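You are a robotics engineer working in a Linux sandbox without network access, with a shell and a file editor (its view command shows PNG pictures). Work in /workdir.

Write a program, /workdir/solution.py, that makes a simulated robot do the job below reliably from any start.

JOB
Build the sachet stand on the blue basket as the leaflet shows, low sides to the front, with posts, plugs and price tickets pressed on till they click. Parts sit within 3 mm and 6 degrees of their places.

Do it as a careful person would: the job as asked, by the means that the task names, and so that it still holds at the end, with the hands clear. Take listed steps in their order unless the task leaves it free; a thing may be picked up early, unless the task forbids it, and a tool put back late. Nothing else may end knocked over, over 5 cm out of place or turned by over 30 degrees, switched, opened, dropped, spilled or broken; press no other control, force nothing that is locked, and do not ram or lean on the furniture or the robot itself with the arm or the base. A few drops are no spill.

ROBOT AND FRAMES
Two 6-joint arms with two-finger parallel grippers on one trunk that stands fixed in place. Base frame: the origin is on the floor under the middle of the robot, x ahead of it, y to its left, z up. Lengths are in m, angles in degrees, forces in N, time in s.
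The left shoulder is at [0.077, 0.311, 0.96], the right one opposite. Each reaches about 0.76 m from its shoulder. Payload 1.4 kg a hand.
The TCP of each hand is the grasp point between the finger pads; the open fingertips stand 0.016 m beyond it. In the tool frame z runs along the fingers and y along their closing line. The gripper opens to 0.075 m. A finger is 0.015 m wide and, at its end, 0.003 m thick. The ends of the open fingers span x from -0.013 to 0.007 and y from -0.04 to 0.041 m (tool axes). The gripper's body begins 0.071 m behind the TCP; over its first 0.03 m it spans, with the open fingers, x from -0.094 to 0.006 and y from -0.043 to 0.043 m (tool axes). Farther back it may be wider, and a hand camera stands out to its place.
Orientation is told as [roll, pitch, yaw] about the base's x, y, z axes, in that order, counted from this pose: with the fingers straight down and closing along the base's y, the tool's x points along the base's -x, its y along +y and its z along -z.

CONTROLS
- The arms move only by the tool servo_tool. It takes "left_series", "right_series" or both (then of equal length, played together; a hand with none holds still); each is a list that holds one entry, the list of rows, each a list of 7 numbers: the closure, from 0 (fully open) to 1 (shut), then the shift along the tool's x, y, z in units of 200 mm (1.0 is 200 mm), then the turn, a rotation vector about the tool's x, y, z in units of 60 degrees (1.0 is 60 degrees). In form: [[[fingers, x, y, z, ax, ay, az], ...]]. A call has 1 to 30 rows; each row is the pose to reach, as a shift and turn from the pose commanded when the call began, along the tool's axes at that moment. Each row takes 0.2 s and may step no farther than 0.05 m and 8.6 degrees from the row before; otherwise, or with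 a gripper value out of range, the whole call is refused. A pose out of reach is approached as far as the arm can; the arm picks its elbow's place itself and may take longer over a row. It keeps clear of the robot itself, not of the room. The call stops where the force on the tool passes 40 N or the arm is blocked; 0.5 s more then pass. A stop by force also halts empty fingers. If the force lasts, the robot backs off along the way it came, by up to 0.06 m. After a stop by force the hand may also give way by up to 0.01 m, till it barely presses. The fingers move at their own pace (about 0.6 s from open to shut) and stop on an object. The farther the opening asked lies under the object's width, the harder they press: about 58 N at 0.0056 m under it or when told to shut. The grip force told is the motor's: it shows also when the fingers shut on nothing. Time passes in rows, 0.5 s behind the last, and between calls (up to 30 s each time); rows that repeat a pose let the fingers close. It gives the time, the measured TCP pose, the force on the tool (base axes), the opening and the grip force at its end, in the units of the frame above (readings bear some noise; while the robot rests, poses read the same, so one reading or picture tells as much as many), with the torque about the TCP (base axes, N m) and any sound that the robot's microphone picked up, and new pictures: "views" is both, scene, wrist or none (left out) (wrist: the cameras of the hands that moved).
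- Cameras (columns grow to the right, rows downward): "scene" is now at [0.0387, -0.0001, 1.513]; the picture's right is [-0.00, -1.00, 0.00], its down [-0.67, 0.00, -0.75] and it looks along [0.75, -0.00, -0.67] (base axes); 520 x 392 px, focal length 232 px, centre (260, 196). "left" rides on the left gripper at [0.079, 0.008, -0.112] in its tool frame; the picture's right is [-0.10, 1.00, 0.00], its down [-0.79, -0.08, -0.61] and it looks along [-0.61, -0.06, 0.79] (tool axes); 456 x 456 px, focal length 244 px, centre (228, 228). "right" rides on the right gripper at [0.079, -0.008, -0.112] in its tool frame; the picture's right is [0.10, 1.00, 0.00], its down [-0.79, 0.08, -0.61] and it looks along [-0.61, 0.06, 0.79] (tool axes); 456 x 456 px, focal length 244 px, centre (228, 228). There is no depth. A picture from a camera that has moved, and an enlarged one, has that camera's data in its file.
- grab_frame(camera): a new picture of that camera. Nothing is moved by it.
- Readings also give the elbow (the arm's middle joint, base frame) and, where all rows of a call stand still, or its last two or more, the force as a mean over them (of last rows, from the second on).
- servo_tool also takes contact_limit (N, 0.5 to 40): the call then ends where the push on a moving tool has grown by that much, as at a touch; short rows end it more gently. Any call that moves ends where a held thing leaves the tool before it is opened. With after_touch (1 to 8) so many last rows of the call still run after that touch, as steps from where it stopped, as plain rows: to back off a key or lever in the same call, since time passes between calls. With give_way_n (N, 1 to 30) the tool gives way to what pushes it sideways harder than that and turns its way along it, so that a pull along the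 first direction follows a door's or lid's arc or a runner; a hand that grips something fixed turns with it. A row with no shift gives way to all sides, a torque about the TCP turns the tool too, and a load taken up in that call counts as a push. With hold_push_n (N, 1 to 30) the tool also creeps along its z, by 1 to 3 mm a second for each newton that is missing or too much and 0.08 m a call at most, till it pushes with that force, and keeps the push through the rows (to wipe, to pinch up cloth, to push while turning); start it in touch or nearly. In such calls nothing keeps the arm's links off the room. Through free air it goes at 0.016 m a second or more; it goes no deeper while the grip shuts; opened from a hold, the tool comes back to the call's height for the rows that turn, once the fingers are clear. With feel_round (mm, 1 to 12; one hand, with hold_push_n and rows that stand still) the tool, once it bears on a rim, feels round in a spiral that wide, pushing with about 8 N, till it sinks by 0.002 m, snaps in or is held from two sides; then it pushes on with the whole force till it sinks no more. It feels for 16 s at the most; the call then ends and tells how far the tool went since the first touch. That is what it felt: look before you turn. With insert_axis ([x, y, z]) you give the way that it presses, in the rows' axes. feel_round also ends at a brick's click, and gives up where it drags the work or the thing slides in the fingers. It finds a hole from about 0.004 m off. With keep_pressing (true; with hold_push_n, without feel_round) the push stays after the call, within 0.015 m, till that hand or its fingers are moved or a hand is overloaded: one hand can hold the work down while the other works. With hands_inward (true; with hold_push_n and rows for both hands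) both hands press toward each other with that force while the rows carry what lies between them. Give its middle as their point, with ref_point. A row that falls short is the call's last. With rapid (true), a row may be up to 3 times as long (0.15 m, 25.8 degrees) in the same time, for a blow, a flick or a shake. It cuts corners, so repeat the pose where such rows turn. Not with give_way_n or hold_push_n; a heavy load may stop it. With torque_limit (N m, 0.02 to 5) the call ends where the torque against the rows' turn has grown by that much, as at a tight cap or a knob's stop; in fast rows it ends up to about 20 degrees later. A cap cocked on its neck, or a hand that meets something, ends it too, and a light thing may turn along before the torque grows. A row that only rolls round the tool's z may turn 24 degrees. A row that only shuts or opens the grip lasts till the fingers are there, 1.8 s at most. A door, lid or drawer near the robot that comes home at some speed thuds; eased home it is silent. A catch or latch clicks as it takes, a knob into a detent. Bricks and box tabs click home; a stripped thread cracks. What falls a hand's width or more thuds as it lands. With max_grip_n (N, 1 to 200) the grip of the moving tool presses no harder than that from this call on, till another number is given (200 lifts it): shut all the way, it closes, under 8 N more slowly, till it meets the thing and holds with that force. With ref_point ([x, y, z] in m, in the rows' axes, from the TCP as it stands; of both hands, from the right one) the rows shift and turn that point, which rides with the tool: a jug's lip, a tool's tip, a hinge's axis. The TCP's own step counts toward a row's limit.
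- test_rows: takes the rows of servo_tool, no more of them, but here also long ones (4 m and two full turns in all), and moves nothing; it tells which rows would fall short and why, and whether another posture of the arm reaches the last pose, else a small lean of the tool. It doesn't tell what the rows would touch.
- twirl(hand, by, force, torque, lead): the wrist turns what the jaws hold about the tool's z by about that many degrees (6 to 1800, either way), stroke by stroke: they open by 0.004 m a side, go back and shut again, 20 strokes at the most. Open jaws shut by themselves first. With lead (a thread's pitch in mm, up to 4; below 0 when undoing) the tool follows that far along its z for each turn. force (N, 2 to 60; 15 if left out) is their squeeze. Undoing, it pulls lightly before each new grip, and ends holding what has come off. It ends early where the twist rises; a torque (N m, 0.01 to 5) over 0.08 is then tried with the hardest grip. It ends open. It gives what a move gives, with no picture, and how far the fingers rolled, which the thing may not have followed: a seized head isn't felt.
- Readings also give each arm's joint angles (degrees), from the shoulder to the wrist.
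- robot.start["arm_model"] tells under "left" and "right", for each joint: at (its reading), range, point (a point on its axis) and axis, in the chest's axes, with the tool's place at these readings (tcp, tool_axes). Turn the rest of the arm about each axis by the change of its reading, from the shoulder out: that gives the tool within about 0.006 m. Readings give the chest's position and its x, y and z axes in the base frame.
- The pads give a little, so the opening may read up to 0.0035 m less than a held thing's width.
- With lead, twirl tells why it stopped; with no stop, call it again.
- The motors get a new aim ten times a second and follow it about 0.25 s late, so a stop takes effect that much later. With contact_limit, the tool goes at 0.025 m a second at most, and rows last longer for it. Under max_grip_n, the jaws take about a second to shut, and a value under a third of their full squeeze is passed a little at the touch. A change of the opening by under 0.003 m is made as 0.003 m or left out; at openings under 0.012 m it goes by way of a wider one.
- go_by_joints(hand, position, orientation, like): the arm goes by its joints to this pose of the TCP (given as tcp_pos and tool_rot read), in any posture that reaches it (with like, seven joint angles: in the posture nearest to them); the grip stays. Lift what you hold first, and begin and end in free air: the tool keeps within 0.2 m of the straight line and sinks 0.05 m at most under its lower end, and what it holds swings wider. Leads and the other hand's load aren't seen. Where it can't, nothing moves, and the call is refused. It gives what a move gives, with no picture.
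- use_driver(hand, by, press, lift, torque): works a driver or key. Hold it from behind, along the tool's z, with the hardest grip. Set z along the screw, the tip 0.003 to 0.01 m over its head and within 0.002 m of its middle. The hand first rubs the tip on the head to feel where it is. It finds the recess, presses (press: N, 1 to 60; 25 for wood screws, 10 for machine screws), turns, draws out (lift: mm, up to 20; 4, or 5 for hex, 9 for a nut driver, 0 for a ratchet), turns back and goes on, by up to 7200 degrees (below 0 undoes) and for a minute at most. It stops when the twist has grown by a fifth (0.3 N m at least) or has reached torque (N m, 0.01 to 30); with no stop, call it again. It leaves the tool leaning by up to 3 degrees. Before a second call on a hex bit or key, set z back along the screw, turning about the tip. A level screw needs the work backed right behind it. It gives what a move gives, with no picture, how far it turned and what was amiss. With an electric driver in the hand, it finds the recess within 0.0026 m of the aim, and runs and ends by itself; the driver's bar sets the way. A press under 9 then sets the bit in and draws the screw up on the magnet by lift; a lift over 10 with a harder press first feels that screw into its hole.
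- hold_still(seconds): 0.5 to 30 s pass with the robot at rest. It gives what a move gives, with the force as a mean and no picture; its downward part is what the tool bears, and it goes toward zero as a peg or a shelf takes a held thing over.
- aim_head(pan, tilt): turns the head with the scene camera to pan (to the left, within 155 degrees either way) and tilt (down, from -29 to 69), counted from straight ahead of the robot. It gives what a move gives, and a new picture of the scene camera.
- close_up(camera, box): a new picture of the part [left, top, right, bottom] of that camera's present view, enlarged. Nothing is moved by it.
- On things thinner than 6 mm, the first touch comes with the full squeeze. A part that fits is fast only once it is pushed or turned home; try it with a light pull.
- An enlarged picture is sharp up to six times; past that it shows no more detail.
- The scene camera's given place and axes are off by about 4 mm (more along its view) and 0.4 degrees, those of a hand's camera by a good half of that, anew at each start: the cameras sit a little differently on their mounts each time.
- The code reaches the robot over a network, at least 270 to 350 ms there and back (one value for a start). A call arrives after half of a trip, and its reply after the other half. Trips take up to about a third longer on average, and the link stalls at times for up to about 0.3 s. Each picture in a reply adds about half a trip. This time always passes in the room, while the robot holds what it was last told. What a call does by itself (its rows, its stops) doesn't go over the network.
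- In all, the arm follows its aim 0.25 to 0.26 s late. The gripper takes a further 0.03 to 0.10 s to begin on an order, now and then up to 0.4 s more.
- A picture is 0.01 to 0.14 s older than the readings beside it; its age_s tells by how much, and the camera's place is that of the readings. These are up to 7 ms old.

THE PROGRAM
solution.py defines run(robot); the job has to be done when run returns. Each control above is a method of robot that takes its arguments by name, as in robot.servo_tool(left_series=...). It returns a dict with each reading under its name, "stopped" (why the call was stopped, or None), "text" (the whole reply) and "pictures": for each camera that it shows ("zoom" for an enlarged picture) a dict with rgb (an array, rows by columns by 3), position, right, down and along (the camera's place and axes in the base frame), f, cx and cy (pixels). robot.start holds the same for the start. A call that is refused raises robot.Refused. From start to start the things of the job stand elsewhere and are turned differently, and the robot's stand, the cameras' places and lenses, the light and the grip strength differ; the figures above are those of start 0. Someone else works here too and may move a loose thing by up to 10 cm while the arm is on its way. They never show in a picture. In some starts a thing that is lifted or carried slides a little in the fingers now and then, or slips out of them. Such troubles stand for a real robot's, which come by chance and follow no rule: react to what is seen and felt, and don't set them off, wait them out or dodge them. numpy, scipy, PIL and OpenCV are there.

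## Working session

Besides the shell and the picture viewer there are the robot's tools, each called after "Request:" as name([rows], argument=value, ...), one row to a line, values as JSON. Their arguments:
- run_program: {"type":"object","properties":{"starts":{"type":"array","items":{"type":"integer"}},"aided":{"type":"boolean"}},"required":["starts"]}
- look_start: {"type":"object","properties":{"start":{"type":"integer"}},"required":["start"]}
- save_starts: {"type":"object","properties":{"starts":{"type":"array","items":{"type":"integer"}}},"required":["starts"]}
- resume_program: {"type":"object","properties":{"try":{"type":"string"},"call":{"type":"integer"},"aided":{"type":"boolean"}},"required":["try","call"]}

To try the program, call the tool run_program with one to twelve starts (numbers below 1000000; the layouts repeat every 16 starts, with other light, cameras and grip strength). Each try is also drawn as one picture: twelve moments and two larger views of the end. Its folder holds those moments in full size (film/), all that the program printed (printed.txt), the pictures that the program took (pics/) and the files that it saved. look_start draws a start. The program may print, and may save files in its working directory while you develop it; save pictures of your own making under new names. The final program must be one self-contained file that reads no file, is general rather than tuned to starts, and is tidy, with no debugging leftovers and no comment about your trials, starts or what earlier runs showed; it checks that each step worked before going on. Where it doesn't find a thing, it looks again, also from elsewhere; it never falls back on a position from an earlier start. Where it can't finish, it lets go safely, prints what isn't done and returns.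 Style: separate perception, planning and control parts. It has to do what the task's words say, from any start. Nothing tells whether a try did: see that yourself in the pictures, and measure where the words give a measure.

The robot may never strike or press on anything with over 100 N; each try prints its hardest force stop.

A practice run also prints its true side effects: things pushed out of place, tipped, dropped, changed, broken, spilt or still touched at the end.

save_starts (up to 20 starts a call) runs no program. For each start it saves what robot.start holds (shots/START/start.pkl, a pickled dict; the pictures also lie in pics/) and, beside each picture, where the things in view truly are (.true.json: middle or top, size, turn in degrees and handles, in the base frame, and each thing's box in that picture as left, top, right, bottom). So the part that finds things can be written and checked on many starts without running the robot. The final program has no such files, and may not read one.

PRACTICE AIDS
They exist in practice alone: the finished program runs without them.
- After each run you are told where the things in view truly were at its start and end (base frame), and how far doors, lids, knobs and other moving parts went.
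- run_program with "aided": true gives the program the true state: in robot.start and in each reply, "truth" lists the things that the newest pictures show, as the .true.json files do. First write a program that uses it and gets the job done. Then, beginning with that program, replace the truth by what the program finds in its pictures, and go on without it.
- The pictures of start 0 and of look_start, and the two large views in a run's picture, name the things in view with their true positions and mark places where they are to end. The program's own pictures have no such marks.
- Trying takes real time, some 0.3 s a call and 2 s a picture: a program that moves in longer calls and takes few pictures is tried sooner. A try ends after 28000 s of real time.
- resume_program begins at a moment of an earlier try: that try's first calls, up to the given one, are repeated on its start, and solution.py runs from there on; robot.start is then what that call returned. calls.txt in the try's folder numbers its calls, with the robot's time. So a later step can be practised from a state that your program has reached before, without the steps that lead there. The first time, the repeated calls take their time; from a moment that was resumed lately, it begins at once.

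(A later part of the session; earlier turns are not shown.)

Request:
run_program(starts=[65,66,67,68,69,70,71,72,73,74,75,76])

```text
start 65: the program ran to its end; ended at 1967 s after 804 calls; force stops 0; side effects: none; picture: runs/031_start65/film.png
truly, at the start (base frame, m): blue basket middle [0.613, -0.067, 0.762], turned -75.0 degrees; basket divider middle [0.481, -0.231, 0.774], turned -92.0 degrees; red basket middle [0.699, 0.212, 0.762], turned -79.0 degrees; basket divider middle [0.479, -0.271, 0.774], turned -92.0 degrees; green basket middle [0.691, -0.333, 0.762], turned -93.0 degrees; basket divider middle [0.478, -0.311, 0.774], turned -92.0 degrees; header sign middle [0.75, -0.063, 0.781], turned -89.0 degrees; blue price ticket middle [0.465, -0.008, 0.769], turned -87.0 degrees; blue post middle [0.5, 0.31, 0.788], turned -118.0 degrees; blue post middle [0.481, 0.274, 0.788], turned -118.0 degrees; blue post middle [0.463, 0.239, 0.788], turned -118.0 degrees; blue post middle [0.444, 0.204, 0.788], turned -118.0 degrees; red price ticket middle [0.458, 0.108, 0.769], turned -87.0 degrees; red post middle [0.539, 0.289, 0.788], turned -118.0 degrees; red post middle [0.52, 0.254, 0.788], turned -118.0 degrees; red post middle [0.502, 0.218, 0.788], turned -118.0 degrees
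truly, at the end (base frame, m): blue basket middle [0.6, -0.084, 0.762], turned -67.0 degrees; basket divider middle [0.6, -0.084, 0.97], turned -67.0 degrees; red basket middle [0.6, -0.084, 0.862], turned -67.0 degrees; basket divider middle [0.601, -0.084, 0.87], turned -67.0 degrees; green basket middle [0.599, -0.084, 0.962], turned -67.0 degrees; basket divider middle [0.6, -0.084, 0.77], turned -67.0 degrees; header sign middle [0.654, -0.061, 1.004], turned -67.0 degrees; blue price ticket middle [0.528, -0.066, 0.773], turned -67.0 degrees; blue post middle [0.508, -0.02, 0.812], turned -151.0 degrees; blue post middle [0.582, -0.195, 0.812], turned -147.0 degrees; blue post middle [0.693, -0.148, 0.812], turned -146.0 degrees; red price ticket middle [0.527, -0.066, 0.873], turned -67.0 degrees; red post middle [0.508, -0.02, 0.912], turned -148.0 degrees; red post middle [0.618, 0.027, 0.912], turned -127.0 degrees; red post middle [0.582, -0.195, 0.912], turned -146.0 degrees; red post middle [0.692, -0.148, 0.912], turned -147.0 degrees
the green ticket went down beside its place; looking again
the stand is built

start 66: the program ran to its end; ended at 1898 s after 782 calls; force stops 0; side effects: none; picture: runs/031_start66/film.png
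truly, at the start (base frame, m): blue basket middle [0.641, -0.047, 0.762], turned -89.0 degrees; red basket middle [0.798, 0.2, 0.762], turned -74.0 degrees; basket divider middle [0.465, -0.264, 0.774], turned -92.0 degrees; green basket middle [0.689, -0.314, 0.762], turned -73.0 degrees; basket divider middle [0.463, -0.304, 0.774], turned -92.0 degrees; header sign middle [0.775, -0.05, 0.781], turned -99.0 degrees; blue price ticket middle [0.485, -0.081, 0.769], turned -82.0 degrees; blue post middle [0.438, 0.239, 0.788], turned -68.0 degrees; blue post middle [0.453, 0.202, 0.788], turned -68.0 degrees; blue post middle [0.468, 0.165, 0.788], turned -68.0 degrees; blue post middle [0.483, 0.128, 0.788], turned -68.0 degrees; red price ticket middle [0.469, 0.034, 0.769], turned -82.0 degrees; red post middle [0.478, 0.256, 0.788], turned -68.0 degrees; red post middle [0.493, 0.219, 0.788], turned -68.0 degrees; red post middle [0.509, 0.182, 0.788], turned -68.0 degrees; red post middle [0.524, 0.145, 0.788], turned -68.0 degrees
truly, at the end (base frame, m): blue basket middle [0.614, -0.044, 0.762], turned -87.0 degrees; basket divider middle [0.613, -0.044, 0.97], turned -87.0 degrees; red basket middle [0.614, -0.044, 0.862], turned -87.0 degrees; basket divider middle [0.614, -0.044, 0.87], turned -87.0 degrees; green basket middle [0.613, -0.045, 0.962], turned -87.0 degrees; basket divider middle [0.615, -0.044, 0.77], turned -87.0 degrees; header sign middle [0.673, -0.041, 1.004], turned -87.0 degrees; blue price ticket middle [0.552, -0.003, 0.773], turned -87.0 degrees; blue post middle [0.549, 0.047, 0.812], turned -88.0 degrees; blue post middle [0.669, 0.054, 0.812], turned -107.0 degrees; blue post middle [0.56, -0.142, 0.812], turned -107.0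 degrees; blue post middle [0.68, -0.136, 0.812], turned -96.0 degrees; red price ticket middle [0.551, -0.003, 0.873], turned -87.0 degrees; red post middle [0.549, 0.047, 0.912], turned -86.0 degrees; red post middle [0.668, 0.054, 0.912], turned -107.0 degrees; red post middle [0.559, -0.143, 0.912], turned -97.0 degrees
the stand is built

start 67: the program ran to its end; ended at 1679 s after 731 calls; force stops 0; side effects: none; picture: runs/031_start67/film.png
truly, at the start (base frame, m): blue basket middle [0.593, -0.05, 0.762], turned -83.0 degrees; basket divider middle [0.479, -0.209, 0.774], turned -89.0 degrees; red basket middle [0.685, 0.211, 0.762], turned -81.0 degrees; basket divider middle [0.48, -0.249, 0.774], turned -89.0 degrees; green basket middle [0.651, -0.351, 0.762], turned -84.0 degrees; basket divider middle [0.48, -0.289, 0.774], turned -89.0 degrees; header sign middle [0.759, -0.108, 0.781], turned -84.0 degrees; blue price ticket middle [0.466, -0.133, 0.769], turned -89.0 degrees; blue post middle [0.435, 0.239, 0.788], turned -66.0 degrees; blue post middle [0.451, 0.203, 0.788], turned -66.0 degrees; blue post middle [0.468, 0.166, 0.788], turned -66.0 degrees; blue post middle [0.484, 0.13, 0.788], turned -66.0 degrees; red price ticket middle [0.463, -0.017, 0.769], turned -89.0 degrees; red post middle [0.476, 0.257, 0.788], turned -66.0 degrees; red post middle [0.492, 0.221, 0.788], turned -66.0 degrees; red post middle [0.508, 0.184, 0.788], turned -66.0 degrees
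truly, at the end (base frame, m): blue basket middle [0.597, -0.05, 0.762], turned -85.0 degrees; basket divider middle [0.596, -0.05, 0.97], turned -85.0 degrees; red basket middle [0.597, -0.05, 0.862], turned -85.0 degrees; basket divider middle [0.598, -0.05, 0.87], turned -85.0 degrees; green basket middle [0.597, -0.05, 0.962], turned -85.0 degrees; basket divider middle [0.597, -0.05, 0.77], turned -85.0 degrees; header sign middle [0.657, -0.045, 1.004], turned -84.0 degrees; blue price ticket middle [0.533, -0.01, 0.773], turned -85.0 degrees; blue post middle [0.529, 0.04, 0.812], turned -95.0 degrees; blue post middle [0.648, 0.05, 0.812], turned -104.0 degrees; blue post middle [0.546, -0.15, 0.812], turned -106.0 degrees; blue post middle [0.666, -0.139, 0.812], turned -95.0 degrees; red price ticket middle [0.533, -0.011, 0.873], turned -85.0 degrees; red post middle [0.529, 0.039, 0.912], turned -84.0 degrees; red post middle [0.648, 0.05, 0.912], turned -103.0 degrees; red post middle [0.547, -0.15, 0.912], turned -92.0 degrees
the stand is built

start 68: the program ran to its end; ended at 2097 s after 843 calls; force stops 0; side effects: none; picture: runs/031_start68/film.png
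truly, at the start (base frame, m): blue basket middle [0.602, -0.068, 0.762], turned -90.0 degrees; basket divider middle [0.498, -0.239, 0.774], turned -77.0 degrees; red basket middle [0.762, 0.247, 0.762], turned -105.0 degrees; basket divider middle [0.507, -0.278, 0.774], turned -77.0 degrees; green basket middle [0.684, -0.358, 0.762], turned -99.0 degrees; basket divider middle [0.517, -0.317, 0.774], turned -77.0 degrees; header sign middle [0.784, -0.083, 0.781], turned -107.0 degrees; blue price ticket middle [0.495, -0.142, 0.769], turned -89.0 degrees; blue post middle [0.469, 0.209, 0.788], turned -93.0 degrees; blue post middle [0.467, 0.169, 0.788], turned -93.0 degrees; blue post middle [0.465, 0.129, 0.788], turned -93.0 degrees; blue post middle [0.463, 0.089, 0.788], turned -93.0 degrees; red price ticket middle [0.493, -0.026, 0.769], turned -89.0 degrees; red post middle [0.513, 0.206, 0.788], turned -93.0 degrees; red post middle [0.511, 0.166, 0.788], turned -93.0 degrees; red post middle [0.509, 0.126, 0.788], turned -93.0 degrees
truly, at the end (base frame, m): blue basket middle [0.607, -0.057, 0.762], turned -93.0 degrees; basket divider middle [0.605, -0.057, 0.97], turned -93.0 degrees; red basket middle [0.606, -0.057, 0.862], turned -93.0 degrees; basket divider middle [0.607, -0.057, 0.87], turned -93.0 degrees; green basket middle [0.606, -0.057, 0.962], turned -93.0 degrees; basket divider middle [0.608, -0.057, 0.77], turned -94.0 degrees; header sign middle [0.665, -0.061, 1.004], turned -93.0 degrees; blue price ticket middle [0.55, -0.009, 0.773], turned -94.0 degrees; blue post middle [0.553, 0.041, 0.812], turned -105.0 degrees; blue post middle [0.673, 0.034, 0.812], turned -114.0 degrees; blue post middle [0.541, -0.148, 0.812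], turned -134.0 degrees; blue post middle [0.661, -0.156, 0.812], turned -134.0 degrees; red price ticket middle [0.549, -0.009, 0.873], turned -94.0 degrees; red post middle [0.552, 0.041, 0.912], turned -113.0 degrees; red post middle [0.672, 0.034, 0.912], turned -103.0 degrees; red post middle [0.541, -0.148, 0.912], turned -135.0 degrees
the stand is built

start 69: the program ran to its end; ended at 1979 s after 821 calls; force stops 0; side effects: none; picture: runs/031_start69/film.png
truly, at the start (base frame, m): blue basket middle [0.607, -0.054, 0.762], turned -83.0 degrees; basket divider middle [0.507, -0.229, 0.774], turned -95.0 degrees; red basket middle [0.704, 0.257, 0.762], turned -76.0 degrees; basket divider middle [0.503, -0.269, 0.774], turned -95.0 degrees; green basket middle [0.671, -0.335, 0.762], turned -79.0 degrees; header sign middle [0.745, -0.036, 0.781], turned -83.0 degrees; blue price ticket middle [0.459, -0.139, 0.769], turned -93.0 degrees; blue post middle [0.447, 0.284, 0.788], turned -97.0 degrees; blue post middle [0.442, 0.244, 0.788], turned -97.0 degrees; blue post middle [0.437, 0.205, 0.788], turned -97.0 degrees; blue post middle [0.433, 0.165, 0.788], turned -97.0 degrees; red price ticket middle [0.466, -0.023, 0.769], turned -93.0 degrees; red post middle [0.49, 0.279, 0.788], turned -97.0 degrees; red post middle [0.486, 0.239, 0.788], turned -97.0 degrees; red post middle [0.481, 0.2, 0.788], turned -97.0 degrees; red post middle [0.476, 0.16, 0.788], turned -97.0 degrees
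truly, at the end (base frame, m): blue basket middle [0.619, -0.04, 0.762], turned -82.0 degrees; basket divider middle [0.618, -0.04, 0.97], turned -82.0 degrees; red basket middle [0.619, -0.039, 0.862], turned -82.0 degrees; basket divider middle [0.618, -0.039, 0.87], turned -82.0 degrees; green basket middle [0.618, -0.04, 0.962], turned -82.0 degrees; basket divider middle [0.62, -0.04, 0.77], turned -82.0 degrees; header sign middle [0.677, -0.031, 1.004], turned -82.0 degrees; blue price ticket middle [0.554, -0.004, 0.773], turned -82.0 degrees; blue post middle [0.547, 0.046, 0.812], turned -120.0 degrees; blue post middle [0.665, 0.063, 0.812], turned -121.0 degrees; blue post middle [0.573, -0.142, 0.812], turned -132.0 degrees; blue post middle [0.692, -0.125, 0.812], turned -132.0 degrees; red price ticket middle [0.553, -0.003, 0.873], turned -82.0 degrees; red post middle [0.546, 0.046, 0.912], turned -133.0 degrees; red post middle [0.665, 0.063, 0.912], turned -122.0 degrees; red post middle [0.573, -0.142, 0.912], turned -130.0 degrees
the stand is built

start 70: the program ran to its end; ended at 2001 s after 798 calls; force stops 0; side effects: none; picture: runs/031_start70/film.png
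truly, at the start (base frame, m): blue basket middle [0.637, -0.045, 0.762], turned -86.0 degrees; basket divider middle [0.49, -0.209, 0.774], turned -96.0 degrees; red basket middle [0.659, 0.215, 0.762], turned -94.0 degrees; basket divider middle [0.485, -0.249, 0.774], turned -96.0 degrees; green basket middle [0.676, -0.329, 0.762], turned -97.0 degrees; basket divider middle [0.481, -0.289, 0.774], turned -96.0 degrees; header sign middle [0.758, -0.05, 0.781], turned -90.0 degrees; blue price ticket middle [0.505, -0.12, 0.769], turned -81.0 degrees; blue post middle [0.462, 0.225, 0.788], turned -79.0 degrees; blue post middle [0.469, 0.186, 0.788], turned -79.0 degrees; blue post middle [0.476, 0.147, 0.788], turned -79.0 degrees; blue post middle [0.484, 0.107, 0.788], turned -79.0 degrees; red price ticket middle [0.486, -0.006, 0.769], turned -81.0 degrees; red post middle [0.505, 0.233, 0.788], turned -79.0 degrees; red post middle [0.512, 0.194, 0.788], turned -79.0 degrees; red post middle [0.52, 0.155, 0.788], turned -79.0 degrees
truly, at the end (base frame, m): blue basket middle [0.638, -0.066, 0.762], turned -90.0 degrees; basket divider middle [0.637, -0.065, 0.97], turned -90.0 degrees; red basket middle [0.638, -0.066, 0.862], turned -90.0 degrees; basket divider middle [0.637, -0.065, 0.87], turned -90.0 degrees; green basket middle [0.637, -0.066, 0.962], turned -90.0 degrees; basket divider middle [0.638, -0.066, 0.77], turned -90.0 degrees; header sign middle [0.697, -0.066, 1.004], turned -90.0 degrees; blue price ticket middle [0.578, -0.02, 0.773], turned -91.0 degrees; blue post middle [0.579, 0.03, 0.812], turned -102.0 degrees; blue post middle [0.578, -0.16, 0.812], turned -119.0 degrees; blue post middle [0.698, -0.161, 0.812], turned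 -111.0 degrees; red price ticket middle [0.578, -0.02, 0.873], turned -90.0 degrees; red post middle [0.578, 0.03, 0.912], turned -101.0 degrees; red post middle [0.698, 0.029, 0.912], turned -110.0 degrees; red post middle [0.577, -0.16, 0.912], turned -112.0 degrees; green price ticket middle [0.577, -0.02, 0.974], turned -90.0 degrees
the stand is built

start 71: the program ran to its end; ended at 1934 s after 793 calls; force stops 0; side effects: none; picture: runs/031_start71/film.png
truly, at the start (base frame, m): blue basket middle [0.641, -0.074, 0.762], turned -88.0 degrees; basket divider middle [0.479, -0.179, 0.774], turned -88.0 degrees; red basket middle [0.72, 0.195, 0.762], turned -80.0 degrees; basket divider middle [0.48, -0.219, 0.774], turned -88.0 degrees; green basket middle [0.676, -0.368, 0.762], turned -72.0 degrees; basket divider middle [0.482, -0.259, 0.774], turned -88.0 degrees; header sign middle [0.757, -0.055, 0.781], turned -94.0 degrees; blue price ticket middle [0.473, -0.044, 0.769], turned -112.0 degrees; blue post middle [0.462, 0.282, 0.788], turned -88.0 degrees; blue post middle [0.464, 0.242, 0.788], turned -88.0 degrees; blue post middle [0.466, 0.202, 0.788], turned -88.0 degrees; blue post middle [0.467, 0.162, 0.788], turned -88.0 degrees; red price ticket middle [0.516, 0.063, 0.769], turned -112.0 degrees; red post middle [0.506, 0.283, 0.788], turned -88.0 degrees; red post middle [0.508, 0.243, 0.788], turned -88.0 degrees; red post middle [0.51, 0.204, 0.788], turned -88.0 degrees
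truly, at the end (base frame, m): blue basket middle [0.639, -0.057, 0.762], turned -83.0 degrees; basket divider middle [0.637, -0.057, 0.97], turned -83.0 degrees; red basket middle [0.638, -0.057, 0.862], turned -83.0 degrees; basket divider middle [0.639, -0.057, 0.87], turned -83.0 degrees; green basket middle [0.638, -0.057, 0.962], turned -83.0 degrees; basket divider middle [0.639, -0.058, 0.77], turned -83.0 degrees; header sign middle [0.697, -0.05, 1.004], turned -83.0 degrees; blue price ticket middle [0.574, -0.02, 0.773], turned -83.0 degrees; blue post middle [0.568, 0.03, 0.812], turned -111.0 degrees; blue post middle [0.687, 0.044, 0.812], turned -145.0 degrees; blue post middle [0.59, -0.159, 0.812], turned -122.0 degrees; blue post middle [0.71, -0.145, 0.812], turned -124.0 degrees; red price ticket middle [0.573, -0.02, 0.873], turned -83.0 degrees; red post middle [0.567, 0.03, 0.912], turned -102.0 degrees; red post middle [0.687, 0.044, 0.912], turned -123.0 degrees; red post middle [0.59, -0.159, 0.912], turned -124.0 degrees
the stand is built

start 72: the program ran to its end; ended at 2364 s after 866 calls; force stops 0; side effects: none; picture: runs/031_start72/film.png
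truly, at the start (base frame, m): blue basket middle [0.622, -0.045, 0.762], turned -86.0 degrees; basket divider middle [0.463, -0.231, 0.774], turned -96.0 degrees; red basket middle [0.706, 0.228, 0.762], turned -56.0 degrees; basket divider middle [0.458, -0.271, 0.774], turned -96.0 degrees; green basket middle [0.689, -0.311, 0.762], turned -92.0 degrees; basket divider middle [0.454, -0.311, 0.774], turned -96.0 degrees; header sign middle [0.74, -0.052, 0.781], turned -89.0 degrees; blue price ticket middle [0.471, -0.11, 0.769], turned -94.0 degrees; blue post middle [0.445, 0.283, 0.788], turned -84.0 degrees; blue post middle [0.449, 0.244, 0.788], turned -84.0 degrees; blue post middle [0.453, 0.204, 0.788], turned -84.0 degrees; blue post middle [0.457, 0.164, 0.788], turned -84.0 degrees; red price ticket middle [0.479, 0.006, 0.769], turned -94.0 degrees; red post middle [0.488, 0.288, 0.788], turned -84.0 degrees; red post middle [0.493, 0.248, 0.788], turned -84.0 degrees; red post middle [0.497, 0.208, 0.788], turned -84.0 degrees
truly, at the end (base frame, m): blue basket middle [0.618, -0.054, 0.762], turned -82.0 degrees; basket divider middle [0.616, -0.055, 0.97], turned -82.0 degrees; red basket middle [0.617, -0.054, 0.862], turned -82.0 degrees; basket divider middle [0.618, -0.054, 0.87], turned -82.0 degrees; green basket middle [0.617, -0.054, 0.962], turned -82.0 degrees; basket divider middle [0.619, -0.053, 0.77], turned -82.0 degrees; header sign middle [0.778, -0.049, 0.77], turned -79.0 degrees; blue price ticket middle [0.552, -0.018, 0.773], turned -82.0 degrees; blue post middle [0.545, 0.032, 0.812], turned -129.0 degrees; blue post middle [0.664, 0.049, 0.812], turned -143.0 degrees; blue post middle [0.572, -0.156, 0.812],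 turned -115.0 degrees; blue post middle [0.691, -0.139, 0.812], turned -110.0 degrees; red price ticket middle [0.551, -0.018, 0.873], turned -82.0 degrees; red post middle [0.544, 0.032, 0.912], turned -101.0 degrees; red post middle [0.663, 0.049, 0.912], turned -105.0 degrees; red post middle [0.572, -0.156, 0.912], turned -111.0 degrees
no hand can take the yellow header; looking again
the yellow header has slipped out of the left hand
stopped in row 5 (left hand): the held thing left the tool; the commanded pose is now the measured one; looking again
the yellow header was not found; looking again
no hand can take the yellow header; looking again
no hand can take the yellow header; looking again
no hand can take the yellow header; looking again
no hand can take the yellow header; looking again
cannot go on: no hand can take the yellow header
not done: yellow header on the green basket
not done: white plug on the green basket
not done: white plug on the green basket

start 73: the program ran to its end; ended at 1926 s after 794 calls; force stops 0; side effects: none; picture: runs/031_start73/film.png
truly, at the start (base frame, m): blue basket middle [0.622, -0.078, 0.762], turned -94.0 degrees; basket divider middle [0.509, -0.233, 0.774], turned -94.0 degrees; red basket middle [0.666, 0.203, 0.762], turned -90.0 degrees; basket divider middle [0.506, -0.273, 0.774], turned -94.0 degrees; green basket middle [0.695, -0.35, 0.762], turned -108.0 degrees; basket divider middle [0.503, -0.312, 0.774], turned -94.0 degrees; header sign middle [0.763, -0.076, 0.781], turned -82.0 degrees; blue price ticket middle [0.499, -0.082, 0.769], turned -74.0 degrees; blue post middle [0.473, 0.24, 0.788], turned -85.0 degrees; blue post middle [0.477, 0.2, 0.788], turned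 -85.0 degrees; blue post middle [0.48, 0.16, 0.788], turned -85.0 degrees; blue post middle [0.484, 0.121, 0.788], turned -85.0 degrees; red price ticket middle [0.467, 0.029, 0.769], turned -74.0 degrees; red post middle [0.517, 0.244, 0.788], turned -85.0 degrees; red post middle [0.52, 0.204, 0.788], turned -85.0 degrees; red post middle [0.524, 0.164, 0.788], turned -85.0 degrees
truly, at the end (base frame, m): blue basket middle [0.617, -0.068, 0.762], turned -98.0 degrees; basket divider middle [0.617, -0.068, 0.97], turned -98.0 degrees; red basket middle [0.617, -0.068, 0.862], turned -98.0 degrees; basket divider middle [0.618, -0.067, 0.87], turned -98.0 degrees; green basket middle [0.616, -0.068, 0.962], turned -98.0 degrees; basket divider middle [0.618, -0.068, 0.77], turned -98.0 degrees; header sign middle [0.675, -0.076, 1.004], turned -98.0 degrees; blue price ticket middle [0.564, -0.015, 0.773], turned -99.0 degrees; blue post middle [0.571, 0.035, 0.812], turned -99.0 degrees; blue post middle [0.69, 0.018, 0.812], turned -108.0 degrees; blue post middle [0.544, -0.153, 0.812], turned -127.0 degrees; blue post middle [0.663, -0.17, 0.812], turned -129.0 degrees; red price ticket middle [0.564, -0.015, 0.873], turned -98.0 degrees; red post middle [0.571, 0.035, 0.912], turned -118.0 degrees; red post middle [0.69, 0.018, 0.912], turned -128.0 degrees; red post middle [0.544, -0.153, 0.912], turned -117.0 degrees
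the stand is built

start 74: the program ran to its end; ended at 1926 s after 787 calls; force stops 0; side effects: none; picture: runs/031_start74/film.png
truly, at the start (base frame, m): blue basket middle [0.62, -0.071, 0.762], turned -89.0 degrees; basket divider middle [0.467, -0.243, 0.774], turned -92.0 degrees; red basket middle [0.682, 0.211, 0.762], turned -106.0 degrees; basket divider middle [0.465, -0.283, 0.774], turned -92.0 degrees; green basket middle [0.646, -0.35, 0.762], turned -93.0 degrees; basket divider middle [0.464, -0.323, 0.774], turned -92.0 degrees; header sign middle [0.789, -0.093, 0.781], turned -61.0 degrees; blue price ticket middle [0.46, -0.087, 0.769], turned -93.0 degrees; blue post middle [0.491, 0.224, 0.788], turned -99.0 degrees; blue post middle [0.484, 0.185, 0.788], turned -99.0 degrees; blue post middle [0.478, 0.145, 0.788], turned -99.0 degrees; blue post middle [0.472, 0.106, 0.788], turned -99.0 degrees; red price ticket middle [0.467, 0.029, 0.769], turned -93.0 degrees; red post middle [0.534, 0.217, 0.788], turned -99.0 degrees; red post middle [0.528, 0.178, 0.788], turned -99.0 degrees; red post middle [0.522, 0.138, 0.788], turned -99.0 degrees
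truly, at the end (base frame, m): blue basket middle [0.596, -0.095, 0.762], turned -100.0 degrees; basket divider middle [0.594, -0.095, 0.97], turned -100.0 degrees; red basket middle [0.596, -0.095, 0.862], turned -100.0 degrees; basket divider middle [0.596, -0.095, 0.87], turned -100.0 degrees; green basket middle [0.595, -0.095, 0.962], turned -100.0 degrees; basket divider middle [0.597, -0.096, 0.77], turned -100.0 degrees; header sign middle [0.654, -0.106, 1.004], turned -100.0 degrees; blue price ticket middle [0.544, -0.041, 0.773], turned -100.0 degrees; blue post middle [0.553, 0.009, 0.812], turned -130.0 degrees; blue post middle [0.671, -0.012, 0.812], turned -131.0 degrees; blue post middle [0.52, -0.179, 0.812], turned -150.0 degrees; blue post middle [0.639, -0.199, 0.812], turned -140.0 degrees; red price ticket middle [0.545, -0.04, 0.873], turned -101.0 degrees; red post middle [0.553, 0.009, 0.912], turned -130.0 degrees; red post middle [0.671, -0.012, 0.912], turned -140.0 degrees; red post middle [0.52, -0.178, 0.912], turned -141.0 degrees
the yellow header's place is at the end of the left arm's reach; looking again
the stand is built

start 75: the program ran to its end; ended at 2015 s after 810 calls; force stops 0; side effects: none; picture: runs/031_start75/film.png
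truly, at the start (base frame, m): blue basket middle [0.609, -0.071, 0.762], turned -87.0 degrees; basket divider middle [0.476, -0.232, 0.774], turned -104.0 degrees; red basket middle [0.736, 0.209, 0.762], turned -104.0 degrees; basket divider middle [0.466, -0.27, 0.774], turned -104.0 degrees; green basket middle [0.678, -0.356, 0.762], turned -104.0 degrees; basket divider middle [0.457, -0.309, 0.774], turned -104.0 degrees; header sign middle [0.736, -0.07, 0.781], turned -91.0 degrees; blue price ticket middle [0.474, -0.104, 0.769], turned -83.0 degrees; blue post middle [0.488, 0.234, 0.788], turned -102.0 degrees; blue post middle [0.48, 0.195, 0.788], turned -102.0 degrees; blue post middle [0.472, 0.156, 0.788], turned -102.0 degrees; blue post middle [0.464, 0.117, 0.788], turned -102.0 degrees; red price ticket middle [0.459, 0.011, 0.769], turned -83.0 degrees; red post middle [0.531, 0.225, 0.788], turned -102.0 degrees; red post middle [0.523, 0.186, 0.788], turned -102.0 degrees; red post middle [0.515, 0.147, 0.788], turned -102.0 degrees
truly, at the end (base frame, m): blue basket middle [0.602, -0.057, 0.762], turned -87.0 degrees; basket divider middle [0.601, -0.057, 0.97], turned -87.0 degrees; red basket middle [0.601, -0.057, 0.862], turned -87.0 degrees; basket divider middle [0.602, -0.057, 0.87], turned -87.0 degrees; green basket middle [0.601, -0.057, 0.962], turned -87.0 degrees; basket divider middle [0.603, -0.057, 0.77], turned -87.0 degrees; header sign middle [0.661, -0.054, 1.004], turned -87.0 degrees; blue price ticket middle [0.54, -0.015, 0.773], turned -87.0 degrees; blue post middle [0.537, 0.035, 0.812], turned -120.0 degrees; blue post middle [0.657, 0.041, 0.812], turned -128.0 degrees; blue post middle [0.546, -0.155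, 0.812], turned -137.0 degrees; blue post middle [0.666, -0.149, 0.812], turned -138.0 degrees; red price ticket middle [0.539, -0.015, 0.873], turned -87.0 degrees; red post middle [0.537, 0.035, 0.912], turned -117.0 degrees; red post middle [0.657, 0.041, 0.912], turned -118.0 degrees; red post middle [0.546, -0.154, 0.912], turned -138.0 degrees
the green basket has slipped out of the right hand
stopped in row 5 (right hand): the held thing left the tool; the commanded pose is now the measured one; looking again
the stand is built

start 76: the program ran to its end; ended at 2228 s after 923 calls; force stops 0; side effects: none; picture: runs/031_start76/film.png
truly, at the start (base frame, m): blue basket middle [0.601, -0.056, 0.762], turned -93.0 degrees; basket divider middle [0.527, -0.209, 0.774], turned -93.0 degrees; red basket middle [0.72, 0.207, 0.762], turned -81.0 degrees; basket divider middle [0.525, -0.249, 0.774], turned -93.0 degrees; green basket middle [0.677, -0.363, 0.762], turned -93.0 degrees; basket divider middle [0.523, -0.289, 0.774], turned -93.0 degrees; header sign middle [0.782, -0.077, 0.781], turned -82.0 degrees; blue price ticket middle [0.449, -0.092, 0.769], turned -92.0 degrees; blue post middle [0.451, 0.221, 0.788], turned -77.0 degrees; blue post middle [0.46, 0.182, 0.788], turned -77.0 degrees; blue post middle [0.47, 0.143, 0.788], turned -77.0 degrees; blue post middle [0.479, 0.104, 0.788], turned -77.0 degrees; red price ticket middle [0.453, 0.023, 0.769], turned -92.0 degrees; red post middle [0.494, 0.231, 0.788], turned -77.0 degrees; red post middle [0.503, 0.192, 0.788], turned -77.0 degrees; red post middle [0.512, 0.153, 0.788], turned -77.0 degrees
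truly, at the end (base frame, m): blue basket middle [0.58, -0.047, 0.762], turned -81.0 degrees; basket divider middle [0.577, -0.038, 0.946], turned -165.0 degrees; red basket middle [0.579, -0.047, 0.862], turned -82.0 degrees; basket divider middle [0.58, -0.047, 0.87], turned -82.0 degrees; green basket middle [0.579, -0.047, 0.962], turned -82.0 degrees; basket divider middle [0.58, -0.047, 0.77], turned -81.0 degrees; header sign middle [0.638, -0.038, 1.004], turned -82.0 degrees; blue price ticket middle [0.513, -0.012, 0.773], turned -81.0 degrees; blue post middle [0.506, 0.038, 0.812], turned -97.0 degrees; blue post middle [0.624, 0.056, 0.812], turned -91.0 degrees; blue post middle [0.535, -0.15, 0.812], turned -91.0 degrees; blue post middle [0.653, -0.132, 0.812], turned -90.0 degrees; red price ticket middle [0.513, -0.012, 0.873], turned -82.0 degrees; red post middle [0.506, 0.038, 0.912], turned -82.0 degrees; red post middle [0.625, 0.056, 0.912], turned -91.0 degrees; red post middle [0.534, -0.15, 0.912], turned -92.0 degrees
the white divider sticks on its way in; looking again
the stand is built
```

View /workdir/runs/031_start76/film.png

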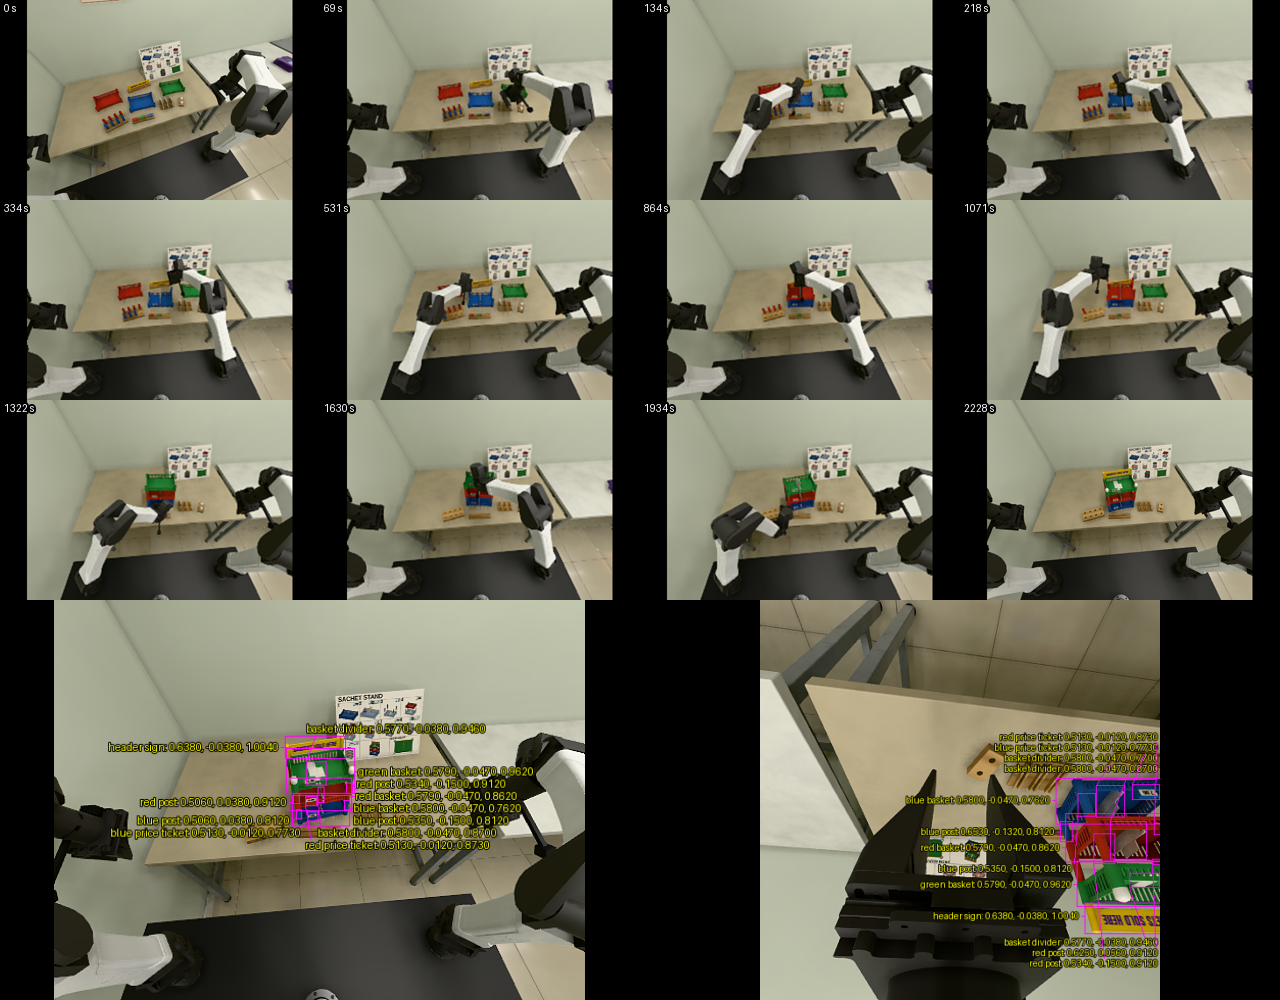

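```bash
cd /workdir; ls runs/031_start76 | head; ls runs/031_start76/pics | wc -l; ls runs/031_start76/pics | tail -5; head -c 600 runs/031_start76/calls.txt; grep -c "" runs/031_start76/calls.txt; grep -n "snap\|thud\|stop" runs/031_start76/calls.txt | cut -c1-160 | head -30
```

```text
calls.txt
film
film.png
pics
printed.txt
solution.py
480
986_zoom.png
987_zoom.json
987_zoom.png
988_zoom.json
988_zoom.png
1 1.1 s go_by_joints
2 3.9 s servo_tool
3 5.0 s go_by_joints
4 8.4 s servo_tool
5 9.9 s aim_head
6 10.5 s close_up
7 12.5 s close_up
8 14.7 s close_up
9 16.8 s close_up
10 24.0 s close_up
11 42.2 s servo_tool
12 44.3 s servo_tool
13 44.6 s grab_frame
14 53.9 s servo_tool
15 56.3 s servo_tool
16 63.4 s servo_tool
17 64.6 s servo_tool
18 64.9 s grab_frame
19 68.9 s servo_tool
20 75.7 s servo_tool
21 82.7 s servo_tool
22 89.6 s servo_tool
23 92.0 s servo_tool
24 92.3 s grab_frame
25 93.3 s close_up
26 99.1 s servo_tool
27 101.2 s servo_tool
28 103.6 s servo_tool
29 104.0 s grab_frame
30 106.4 s s923
```

```bash
cd /workdir && ls runs/031_start76/pics | grep png | sort -n | tr '\n' ' ' | sed 's/.png//g' | tail -c 1500; echo; cat runs/031_start76/pics/988_zoom.json; awk '$2>1450 && $2<1950' runs/031_start76/calls.txt | awk '{printf "%s:%s:%s ", $1, int($2), substr($4,1,2)}'; cat mont.py; cat dev.py
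```

```text
333_zoom 340_left 341_zoom 344_left 348_left 357_left 358_zoom 359_zoom 361_left 363_left 364_zoom 365_zoom 371_left 387_right 390_right 399_right 400_zoom 404_right 406_right 407_zoom 421_right 422_zoom 426_right 432_right 439_right 440_zoom 441_zoom 444_right 447_right 448_zoom 449_zoom 456_right 466_right 469_right 476_right 477_zoom 478_zoom 481_right 483_right 484_zoom 485_zoom 490_right 505_left 508_left 514_left 515_zoom 516_zoom 520_left 522_left 523_zoom 524_zoom 528_left 541_left 544_left 554_left 555_zoom 556_zoom 559_left 561_left 562_zoom 563_zoom 569_left 585_right 588_right 596_right 597_zoom 600_right 602_right 603_zoom 617_right 618_zoom 625_left 629_left 636_left 637_zoom 638_zoom 641_left 643_left 644_zoom 645_zoom 653_left 654_zoom 655_zoom 663_left 677_left 680_left 687_left 688_zoom 695_right 699_right 709_right 710_zoom 713_right 715_right 716_zoom 727_right 728_zoom 737_right 738_zoom 759_scene 760_zoom 761_zoom 762_zoom 763_zoom 766_right 767_zoom 770_right 771_zoom 773_right 774_zoom 787_right 788_zoom 800_right 801_zoom 811_right 812_zoom 822_right 823_zoom 833_right 834_zoom 844_right 845_zoom 851_left 854_left 863_left 864_zoom 872_right 876_right 883_right 884_zoom 887_right 889_right 890_zoom 901_right 902_zoom 907_right 911_right 917_right 918_zoom 919_zoom 922_right 924_right 925_zoom 926_zoom 931_right 943_right 946_right 955_right 956_zoom 957_zoom 960_right 962_right 963_zoom 964_zoom 970_right 984_scene 985_zoom 986_zoom 987_zoom 988_zoom 
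{"position": [0.0295, -0.0067, 1.4984], "right": [-0.0885, -0.9961, 0.0], "down": [-0.7857, 0.0698, -0.6147], "along": [0.6123, -0.0544, -0.7888], "f": 862.5, "cx": -56.0, "cy": 136.0, "age_s": 0.042}625:1451:se 626:1455:se 627:1457:se 628:1458:se 629:1465:se 630:1465:gr 631:1466:cl 632:1469:se 633:1476:se 634:1483:se 635:1490:se 636:1494:se 637:1495:gr 638:1499:se 639:1501:se 640:1505:se 641:1505:gr 642:1508:se 643:1510:se 644:1512:se 645:1514:se 646:1516:se 647:1518:se 648:1520:se 649:1523:se 650:1526:se 651:1526:gr 652:1527:cl 653:1536:se 654:1542:se 655:1542:gr 656:1546:se 657:1546:gr 658:1546:cl 659:1555:se 660:1557:se 661:1559:se 662:1561:se 663:1563:se 664:1565:se 665:1567:se 666:1569:se 667:1572:se 668:1572:gr 669:1573:cl 670:1578:se 671:1580:se 672:1582:se 673:1584:se 674:1586:se 675:1588:se 676:1590:se 677:1593:se 678:1593:gr 679:1594:cl 680:1604:se 681:1606:se 682:1608:se 683:1610:se 684:1612:se 685:1613:go 686:1615:se 687:1617:se 688:1619:se 689:1621:se 690:1624:se 691:1625:se 692:1628:se 693:1630:se 694:1632:se 695:1634:se 696:1638:se 697:1645:se 698:1651:se 699:1653:ai 700:1653:cl 701:1654:cl 702:1655:cl 703:1656:cl 704:1664:se 705:1665:se 706:1666:gr 707:1666:cl 708:1677:se 709:1680:se 710:1680:gr 711:1681:cl 712:1689:se 713:1689:gr 714:1689:cl 715:1695:se 716:1697:se 717:1699:se 718:1701:se 719:1703:se 720:1705:se 721:1707:se 722:1709:se 723:1711:se 724:1713:se 725:1715:se 726:1718:se 727:1718:gr 728:1719:cl 729:1724:se 730:1726:se 731:1728:se 732:1730:se 733:1732:se 734:1734:se 735:1736:se 736:1739:se 737:1741:se 738:1744:se 739:1744:gr 740:1745:cl 741:1751:se 742:1754:se 743:1755:se 744:1758:se 745:1760:se 746:1762:se 747:1765:se 748:1767:se 749:1770:se 750:1770:gr 751:1770:cl 752:1776:se 753:1778:se 754:1780:se 755:1781:se 756:1784:se 757:1786:se 758:1788:se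 759:1789:se 760:1792:se 761:1792:gr 762:1793:cl 763:1802:se 764:1804:se 765:1806:se 766:1808:se 767:1810:se 768:1812:se 769:1814:se 770:1816:se 771:1819:se 772:1820:gr 773:1821:cl 774:1824:se 775:1826:se 776:1828:se 777:1830:se 778:1832:se 779:1835:se 780:1836:se 781:1840:se 782:1841:gr 783:1841:cl 784:1861:se 785:1867:se 786:1868:se 787:1875:se 788:1882:se 789:1883:gr 790:1888:se 791:1893:se 792:1893:gr 793:1897:se 794:1899:se 795:1905:se 796:1912:se 797:1916:se 798:1918:se 799:1919:se 800:1926:se 801:1926:gr 802:1926:cl 803:1933:se 804:1941:se 805:1947:se 806:1949:se import sys,cv2,numpy as np
def mont(files,out,cols=2,scale=1.0):
    ims=[cv2.imread(f) for f in files]
    h=max(i.shape[0] for i in ims); w=max(i.shape[1] for i in ims)
    P=[]
    for f,i in zip(files,ims):
        c=np.zeros((h,w,3),np.uint8); c[:i.shape[0],:i.shape[1]]=i
        if scale!=1: c=cv2.resize(c,None,fx=scale,fy=scale,interpolation=cv2.INTER_CUBIC if scale>1 else cv2.INTER_AREA)
        cv2.putText(c,f.split('/')[-1][:-4],(3,12),0,0.4,(255,0,255),1)
        P.append(c)
    while len(P)%cols: P.append(np.zeros_like(P[0]))
    cv2.imwrite(out,np.vstack([np.hstack(P[r:r+cols]) for r in range(0,len(P),cols)]))
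if __name__=='__main__':
    mont(sys.argv[4:],sys.argv[1],int(sys.argv[2]),float(sys.argv[3]))
# ---- development hooks ----
import pickle as _pk, time as _tm, traceback as _tb, os as _os
np.set_printoptions(suppress=True, precision=2, linewidth=200)
_D = dict(call=0, pic=0, log=[], n=0, truth=[])
class _Rec:
    def __init__(s, robot): s._r = robot; s.start = robot.start; s.Refused = robot.Refused
    def __getattr__(s, name):
        def f(**kw):
            r = getattr(s._r, name)(**kw); _D['call'] += 1
            if r.get('pictures'): _D['pic'] += 1
            if r.get('truth'): _D['truth'] = r['truth']
            _D['log'].append((name, kw, {**r, 'pictures': {k: {**p, 'rgb': None} for k, p in r.get('pictures', {}).items()}}))
            if 'time' in r: _D['last'] = r
            extra = [l for l in r['text'].split('\n') if any(w in l for w in ('sound', 'click', 'thud', 'heard', 'short', 'left the', 'reach'))]
            if r['stopped'] or extra: print('   !! call', _D['call'], r['stopped'] or '', extra)
            return r
        return f
def _overlay(fit, view, k=1.5):
    im = (255 * (np.clip(view.rgb, 0, 255)[:, :, ::-1] / 255) ** 0.8).astype(np.uint8)
    im = cv2.resize(im, None, fx=k, fy=k, interpolation=cv2.INTER_CUBIC)
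    for e, h in fit.matches:
        if e.view is view:
            uv = (view.project(apply(e.body.world, e.points))[0] + 0.5) * k - 0.5
            for q, ok in zip(uv, h): cv2.circle(im, (int(q[0] * 16), int(q[1] * 16)), 16, (255, 255, 0) if ok else (255, 0, 255), -1, cv2.LINE_AA, 4)
    return im
_run0 = Fit.run
def _run(s, *a, **k):
    t = _tm.process_time(); _run0(s, *a, **k); _D['n'] += 1
    if not s.views: return s
    ims = [_overlay(s, v) for v in s.views]; H = max(i.shape[0] for i in ims)
    cv2.imwrite('fit%03d.jpg' % _D['n'], np.hstack([np.pad(i, ((0, H - i.shape[0]), (0, 4), (0, 0))) for i in ims]))
    out = []
    for f, a0 in zip(s.frames, s.anchors):
        v = to_vector(inv(a0) @ f.local); b = [x for x in s.bodies if x.rides_on(f)]
        sh, n = s.support(*b) if b else (0, 0)
        if isinstance(f, Thing): out.append('%s %.2f/%d %.1f' % (f.name[:6], sh, n, np.linalg.norm(v[:3]) * 1e3))
        else: out.append('%s %s%s' % (f.name, np.round(v[:3] * 1e3, 1), np.round(v[3:] / DEG, 1)) + (' %.2f/%d' % (sh, n) if n and not isinstance(f, Hand) else ''))
    print('   fit%03d c%d p%d %.1fs %.2f/%d |' % (_D['n'], _D['call'], _D['pic'], _tm.process_time() - t, *s.support()), ' | '.join(out))
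    return s
Fit.run = _run
_job = run
def run(robot):
    t = _tm.time()
    try: _job(_Rec(robot))
    except Exception: print(_tb.format_exc())
    _pk.dump((dict(robot.start), _D['log']), open('log.pkl', 'wb'))
    print('calls', _D['call'], 'pics', _D['pic'], 'real %.0f s' % (_tm.time() - t), 'cpu %.0f' % _tm.process_time(), ' ' * 2500)
if 'Builder' in globals():
    _LAST = globals().get('_LAST', 99)
    def _restore(h): h._believe(h.state)
    def _dump(b):
        fr = b.bench.things + [h.grip for h in b.hands]
        return dict(call=_D['call'], b={k: v for k, v in vars(b).items() if k in ('done', 'home')},
            things=[(t.local, t.doubt, None if t.parent is None else fr.index(t.parent)) for t in b.bench.things],
            hands=[({k: getattr(h, k) for k in ('state', 'covariance', 'gain', 'q', 'seen_at', 'width')}, h.camera.local, h.grip.local,
                    {k: getattr(b.arms[h], k) for k in ('command', 'load', 'closure', 'adrift', 'motors', 'lag')}) for h in b.hands],
            eyes=({k: getattr(b.eyes, k) for k in ('camera_doubt', 'gain')}, {**b.eyes.whole, 'rgb': None}, b.eyes.head.local, b.eyes.camera.local, [fr.index(t) for t in b.eyes.missing]))
    def _load(b, d):
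        fr = b.bench.things + [h.grip for h in b.hands]; vars(b).update(d['b'])
        for t, (l, c, p) in zip(b.bench.things, d['things']): t.local, t.doubt, t.parent = l.copy(), c, None if p is None else fr[p]
        for h, (v, c, g, a) in zip(b.hands, d['hands']):
            vars(h).update({k: np.copy(x) if isinstance(x, np.ndarray) else x for k, x in v.items()}); h.camera.local, h.grip.local = c, g; vars(b.arms[h]).update(a); _restore(h)
        v, w, b.eyes.head.local, b.eyes.camera.local, m = d['eyes']; vars(b.eyes).update(v)
        b.eyes.whole = {**w, 'rgb': np.zeros((392, 520, 3))}; b.eyes.missing = {fr[k] for k in m}
    _init0 = Builder.__init__
    def _init(s, robot):
        _D['b'] = s
        if '_SNAP' not in globals(): return _init0(s, robot)
        import base64
        d = _pk.loads(base64.b64decode(_SNAP)); _D['call'] = d['call']; _D['last'] = d['last']
        pic = dict(right=[1, 0, 0], down=[0, 1, 0], along=[0, 0, 1], position=[0, 0, 0])
        robot.start = {**d['last'], 'pictures': dict(left=pic, right=pic)}
        _init0(s, robot); _load(s, d); s.get_ready = lambda: None
    Builder.__init__ = _init
    def _snap(name):
        with open('snaps.pkl', 'ab') as f: _pk.dump((name, {**_dump(_D['b']), 'pic': _D['pic'], 'last': {k: v for k, v in _D['last'].items() if k not in ('pictures', 'text', 'truth')}}), f)
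    _mount0 = Builder.mount
    def _mount(s, part, bearer, seat, *a, **k):
        print('=== step', s.done, part.name, 'call', _D['call'], 'time', _D['last']['time'], 'cpu %.0f' % _tm.process_time())
        _snap('step%d' % s.done); _D['part'] = (part, bearer, seat)
        if s.done >= _LAST: raise RuntimeError('dev stop')
        return _mount0(s, part, bearer, seat, *a, **k)
    Builder.mount = _mount
    _look0 = Eyes.look
    def _look(s, *a, **k):
        _snap('fit%03d' % (_D['n'] + 1)); r = _look0(s, *a, **k); _say('seen'); return r
    Eyes.look = _look
    _survey0 = Eyes.survey
    def _survey(s, *a, **k):
        if s.whole: _snap('survey%d' % _D['call'])
        r = _survey0(s, *a, **k); print('   survey: missing', [t.name for t in s.missing]); return r
    Eyes.survey = _survey
    def _say(tag, arm=None):
        if 'part' not in _D: return
        part, bearer, seat = _D['part']; M = inv(bearer.world @ seat) @ part.world
        if np.linalg.norm(M[:3, 3]) > 0.045: return
        yaw = (yaw_of(M) + KINDS[part.kind].symmetry / 2) % KINDS[part.kind].symmetry - KINDS[part.kind].symmetry / 2
        print('     %s c%d' % (tag, _D['call']), np.round(M[:3, 3] / MM, 1), np.round([M[0, 2] / DEG, M[1, 2] / DEG, yaw], 1), 'F', _D['last'][arm.side + '_force'] if arm else '')
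    def _hook(name):
        f0 = getattr(Arm, name)
        def f(s, *a, **k):
            c = _D['call']; r = f0(s, *a, **k)
            if name == 'settle':
                m = to_vector(inv(a[0]) @ s.hand.world); print('   settle', _D['call'] - c, np.round(a[0][:3, :3] @ m[:3] / MM, 1), np.round(m[3:] / DEG, 1))
            if name == 'fingers' and a[0] == 0: print('   width', s.hand.width)
            _say(name + (' %.0f' % np.linalg.norm(a[1]) if name == 'bear' else ''), s); return r
        setattr(Arm, name, f)
    for _n in ('settle', 'shift', 'bear', 'fingers'): _hook(_n)
    _hold0 = Builder.take_hold
    def _hold(s, part, plan):
        hand, grasp = plan.hand, plan.grasp
        print('   hold', hand.side, part.name, 'tilt %.0f' % (180 - lean_of(grasp)), 'hd %.0f' % yaw_of(grasp @ pose(turn('y', 180))), np.round(grasp[:3, 3] / MM), 'w', plan.kind.width, 'q', np.round(hand.joints_for(part.world @ grasp) / DEG))
        return _hold0(s, part, plan)
    _rec0 = Eyes.recognise
    def _rec(s, part, views, place):
        _snap('rec%d' % _D['call']); Fit.run = _run0
        _pk.dump((part.name, place, [(np.clip(v.rgb, 0, 255).astype(np.uint8), v.camera.world, v.f, v.centre) for v in views]), open('rec%d.pkl' % _D['call'], 'wb'))
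        r = _rec0(s, part, views, place); Fit.run = _run
        print('   recognise c%d' % _D['call'], r, len(views), 'views', np.round(place / MM), '->', np.round(apply(part.world, part.ball[0]) / MM), 'lean %.0f' % lean_of(part.world), part.parent and part.parent.name)
        Fit(views, [part], s.known(), {part: spread(0.01, 0.01)}).run(False)
        return r
    Eyes.recognise = _rec
    Builder.take_hold = _hold
```

```bash
cd /workdir && P=runs/031_start76/pics && ./py mont.py /tmp/m.png 4 0.8 $P/715_right.png $P/716_zoom.png $P/737_right.png $P/738_zoom.png $P/766_right.png $P/767_zoom.png $P/833_right.png $P/834_zoom.png $P/844_right.png $P/845_zoom.png $P/864_zoom.png $P/902_zoom.png
```

```text
(no output)
```

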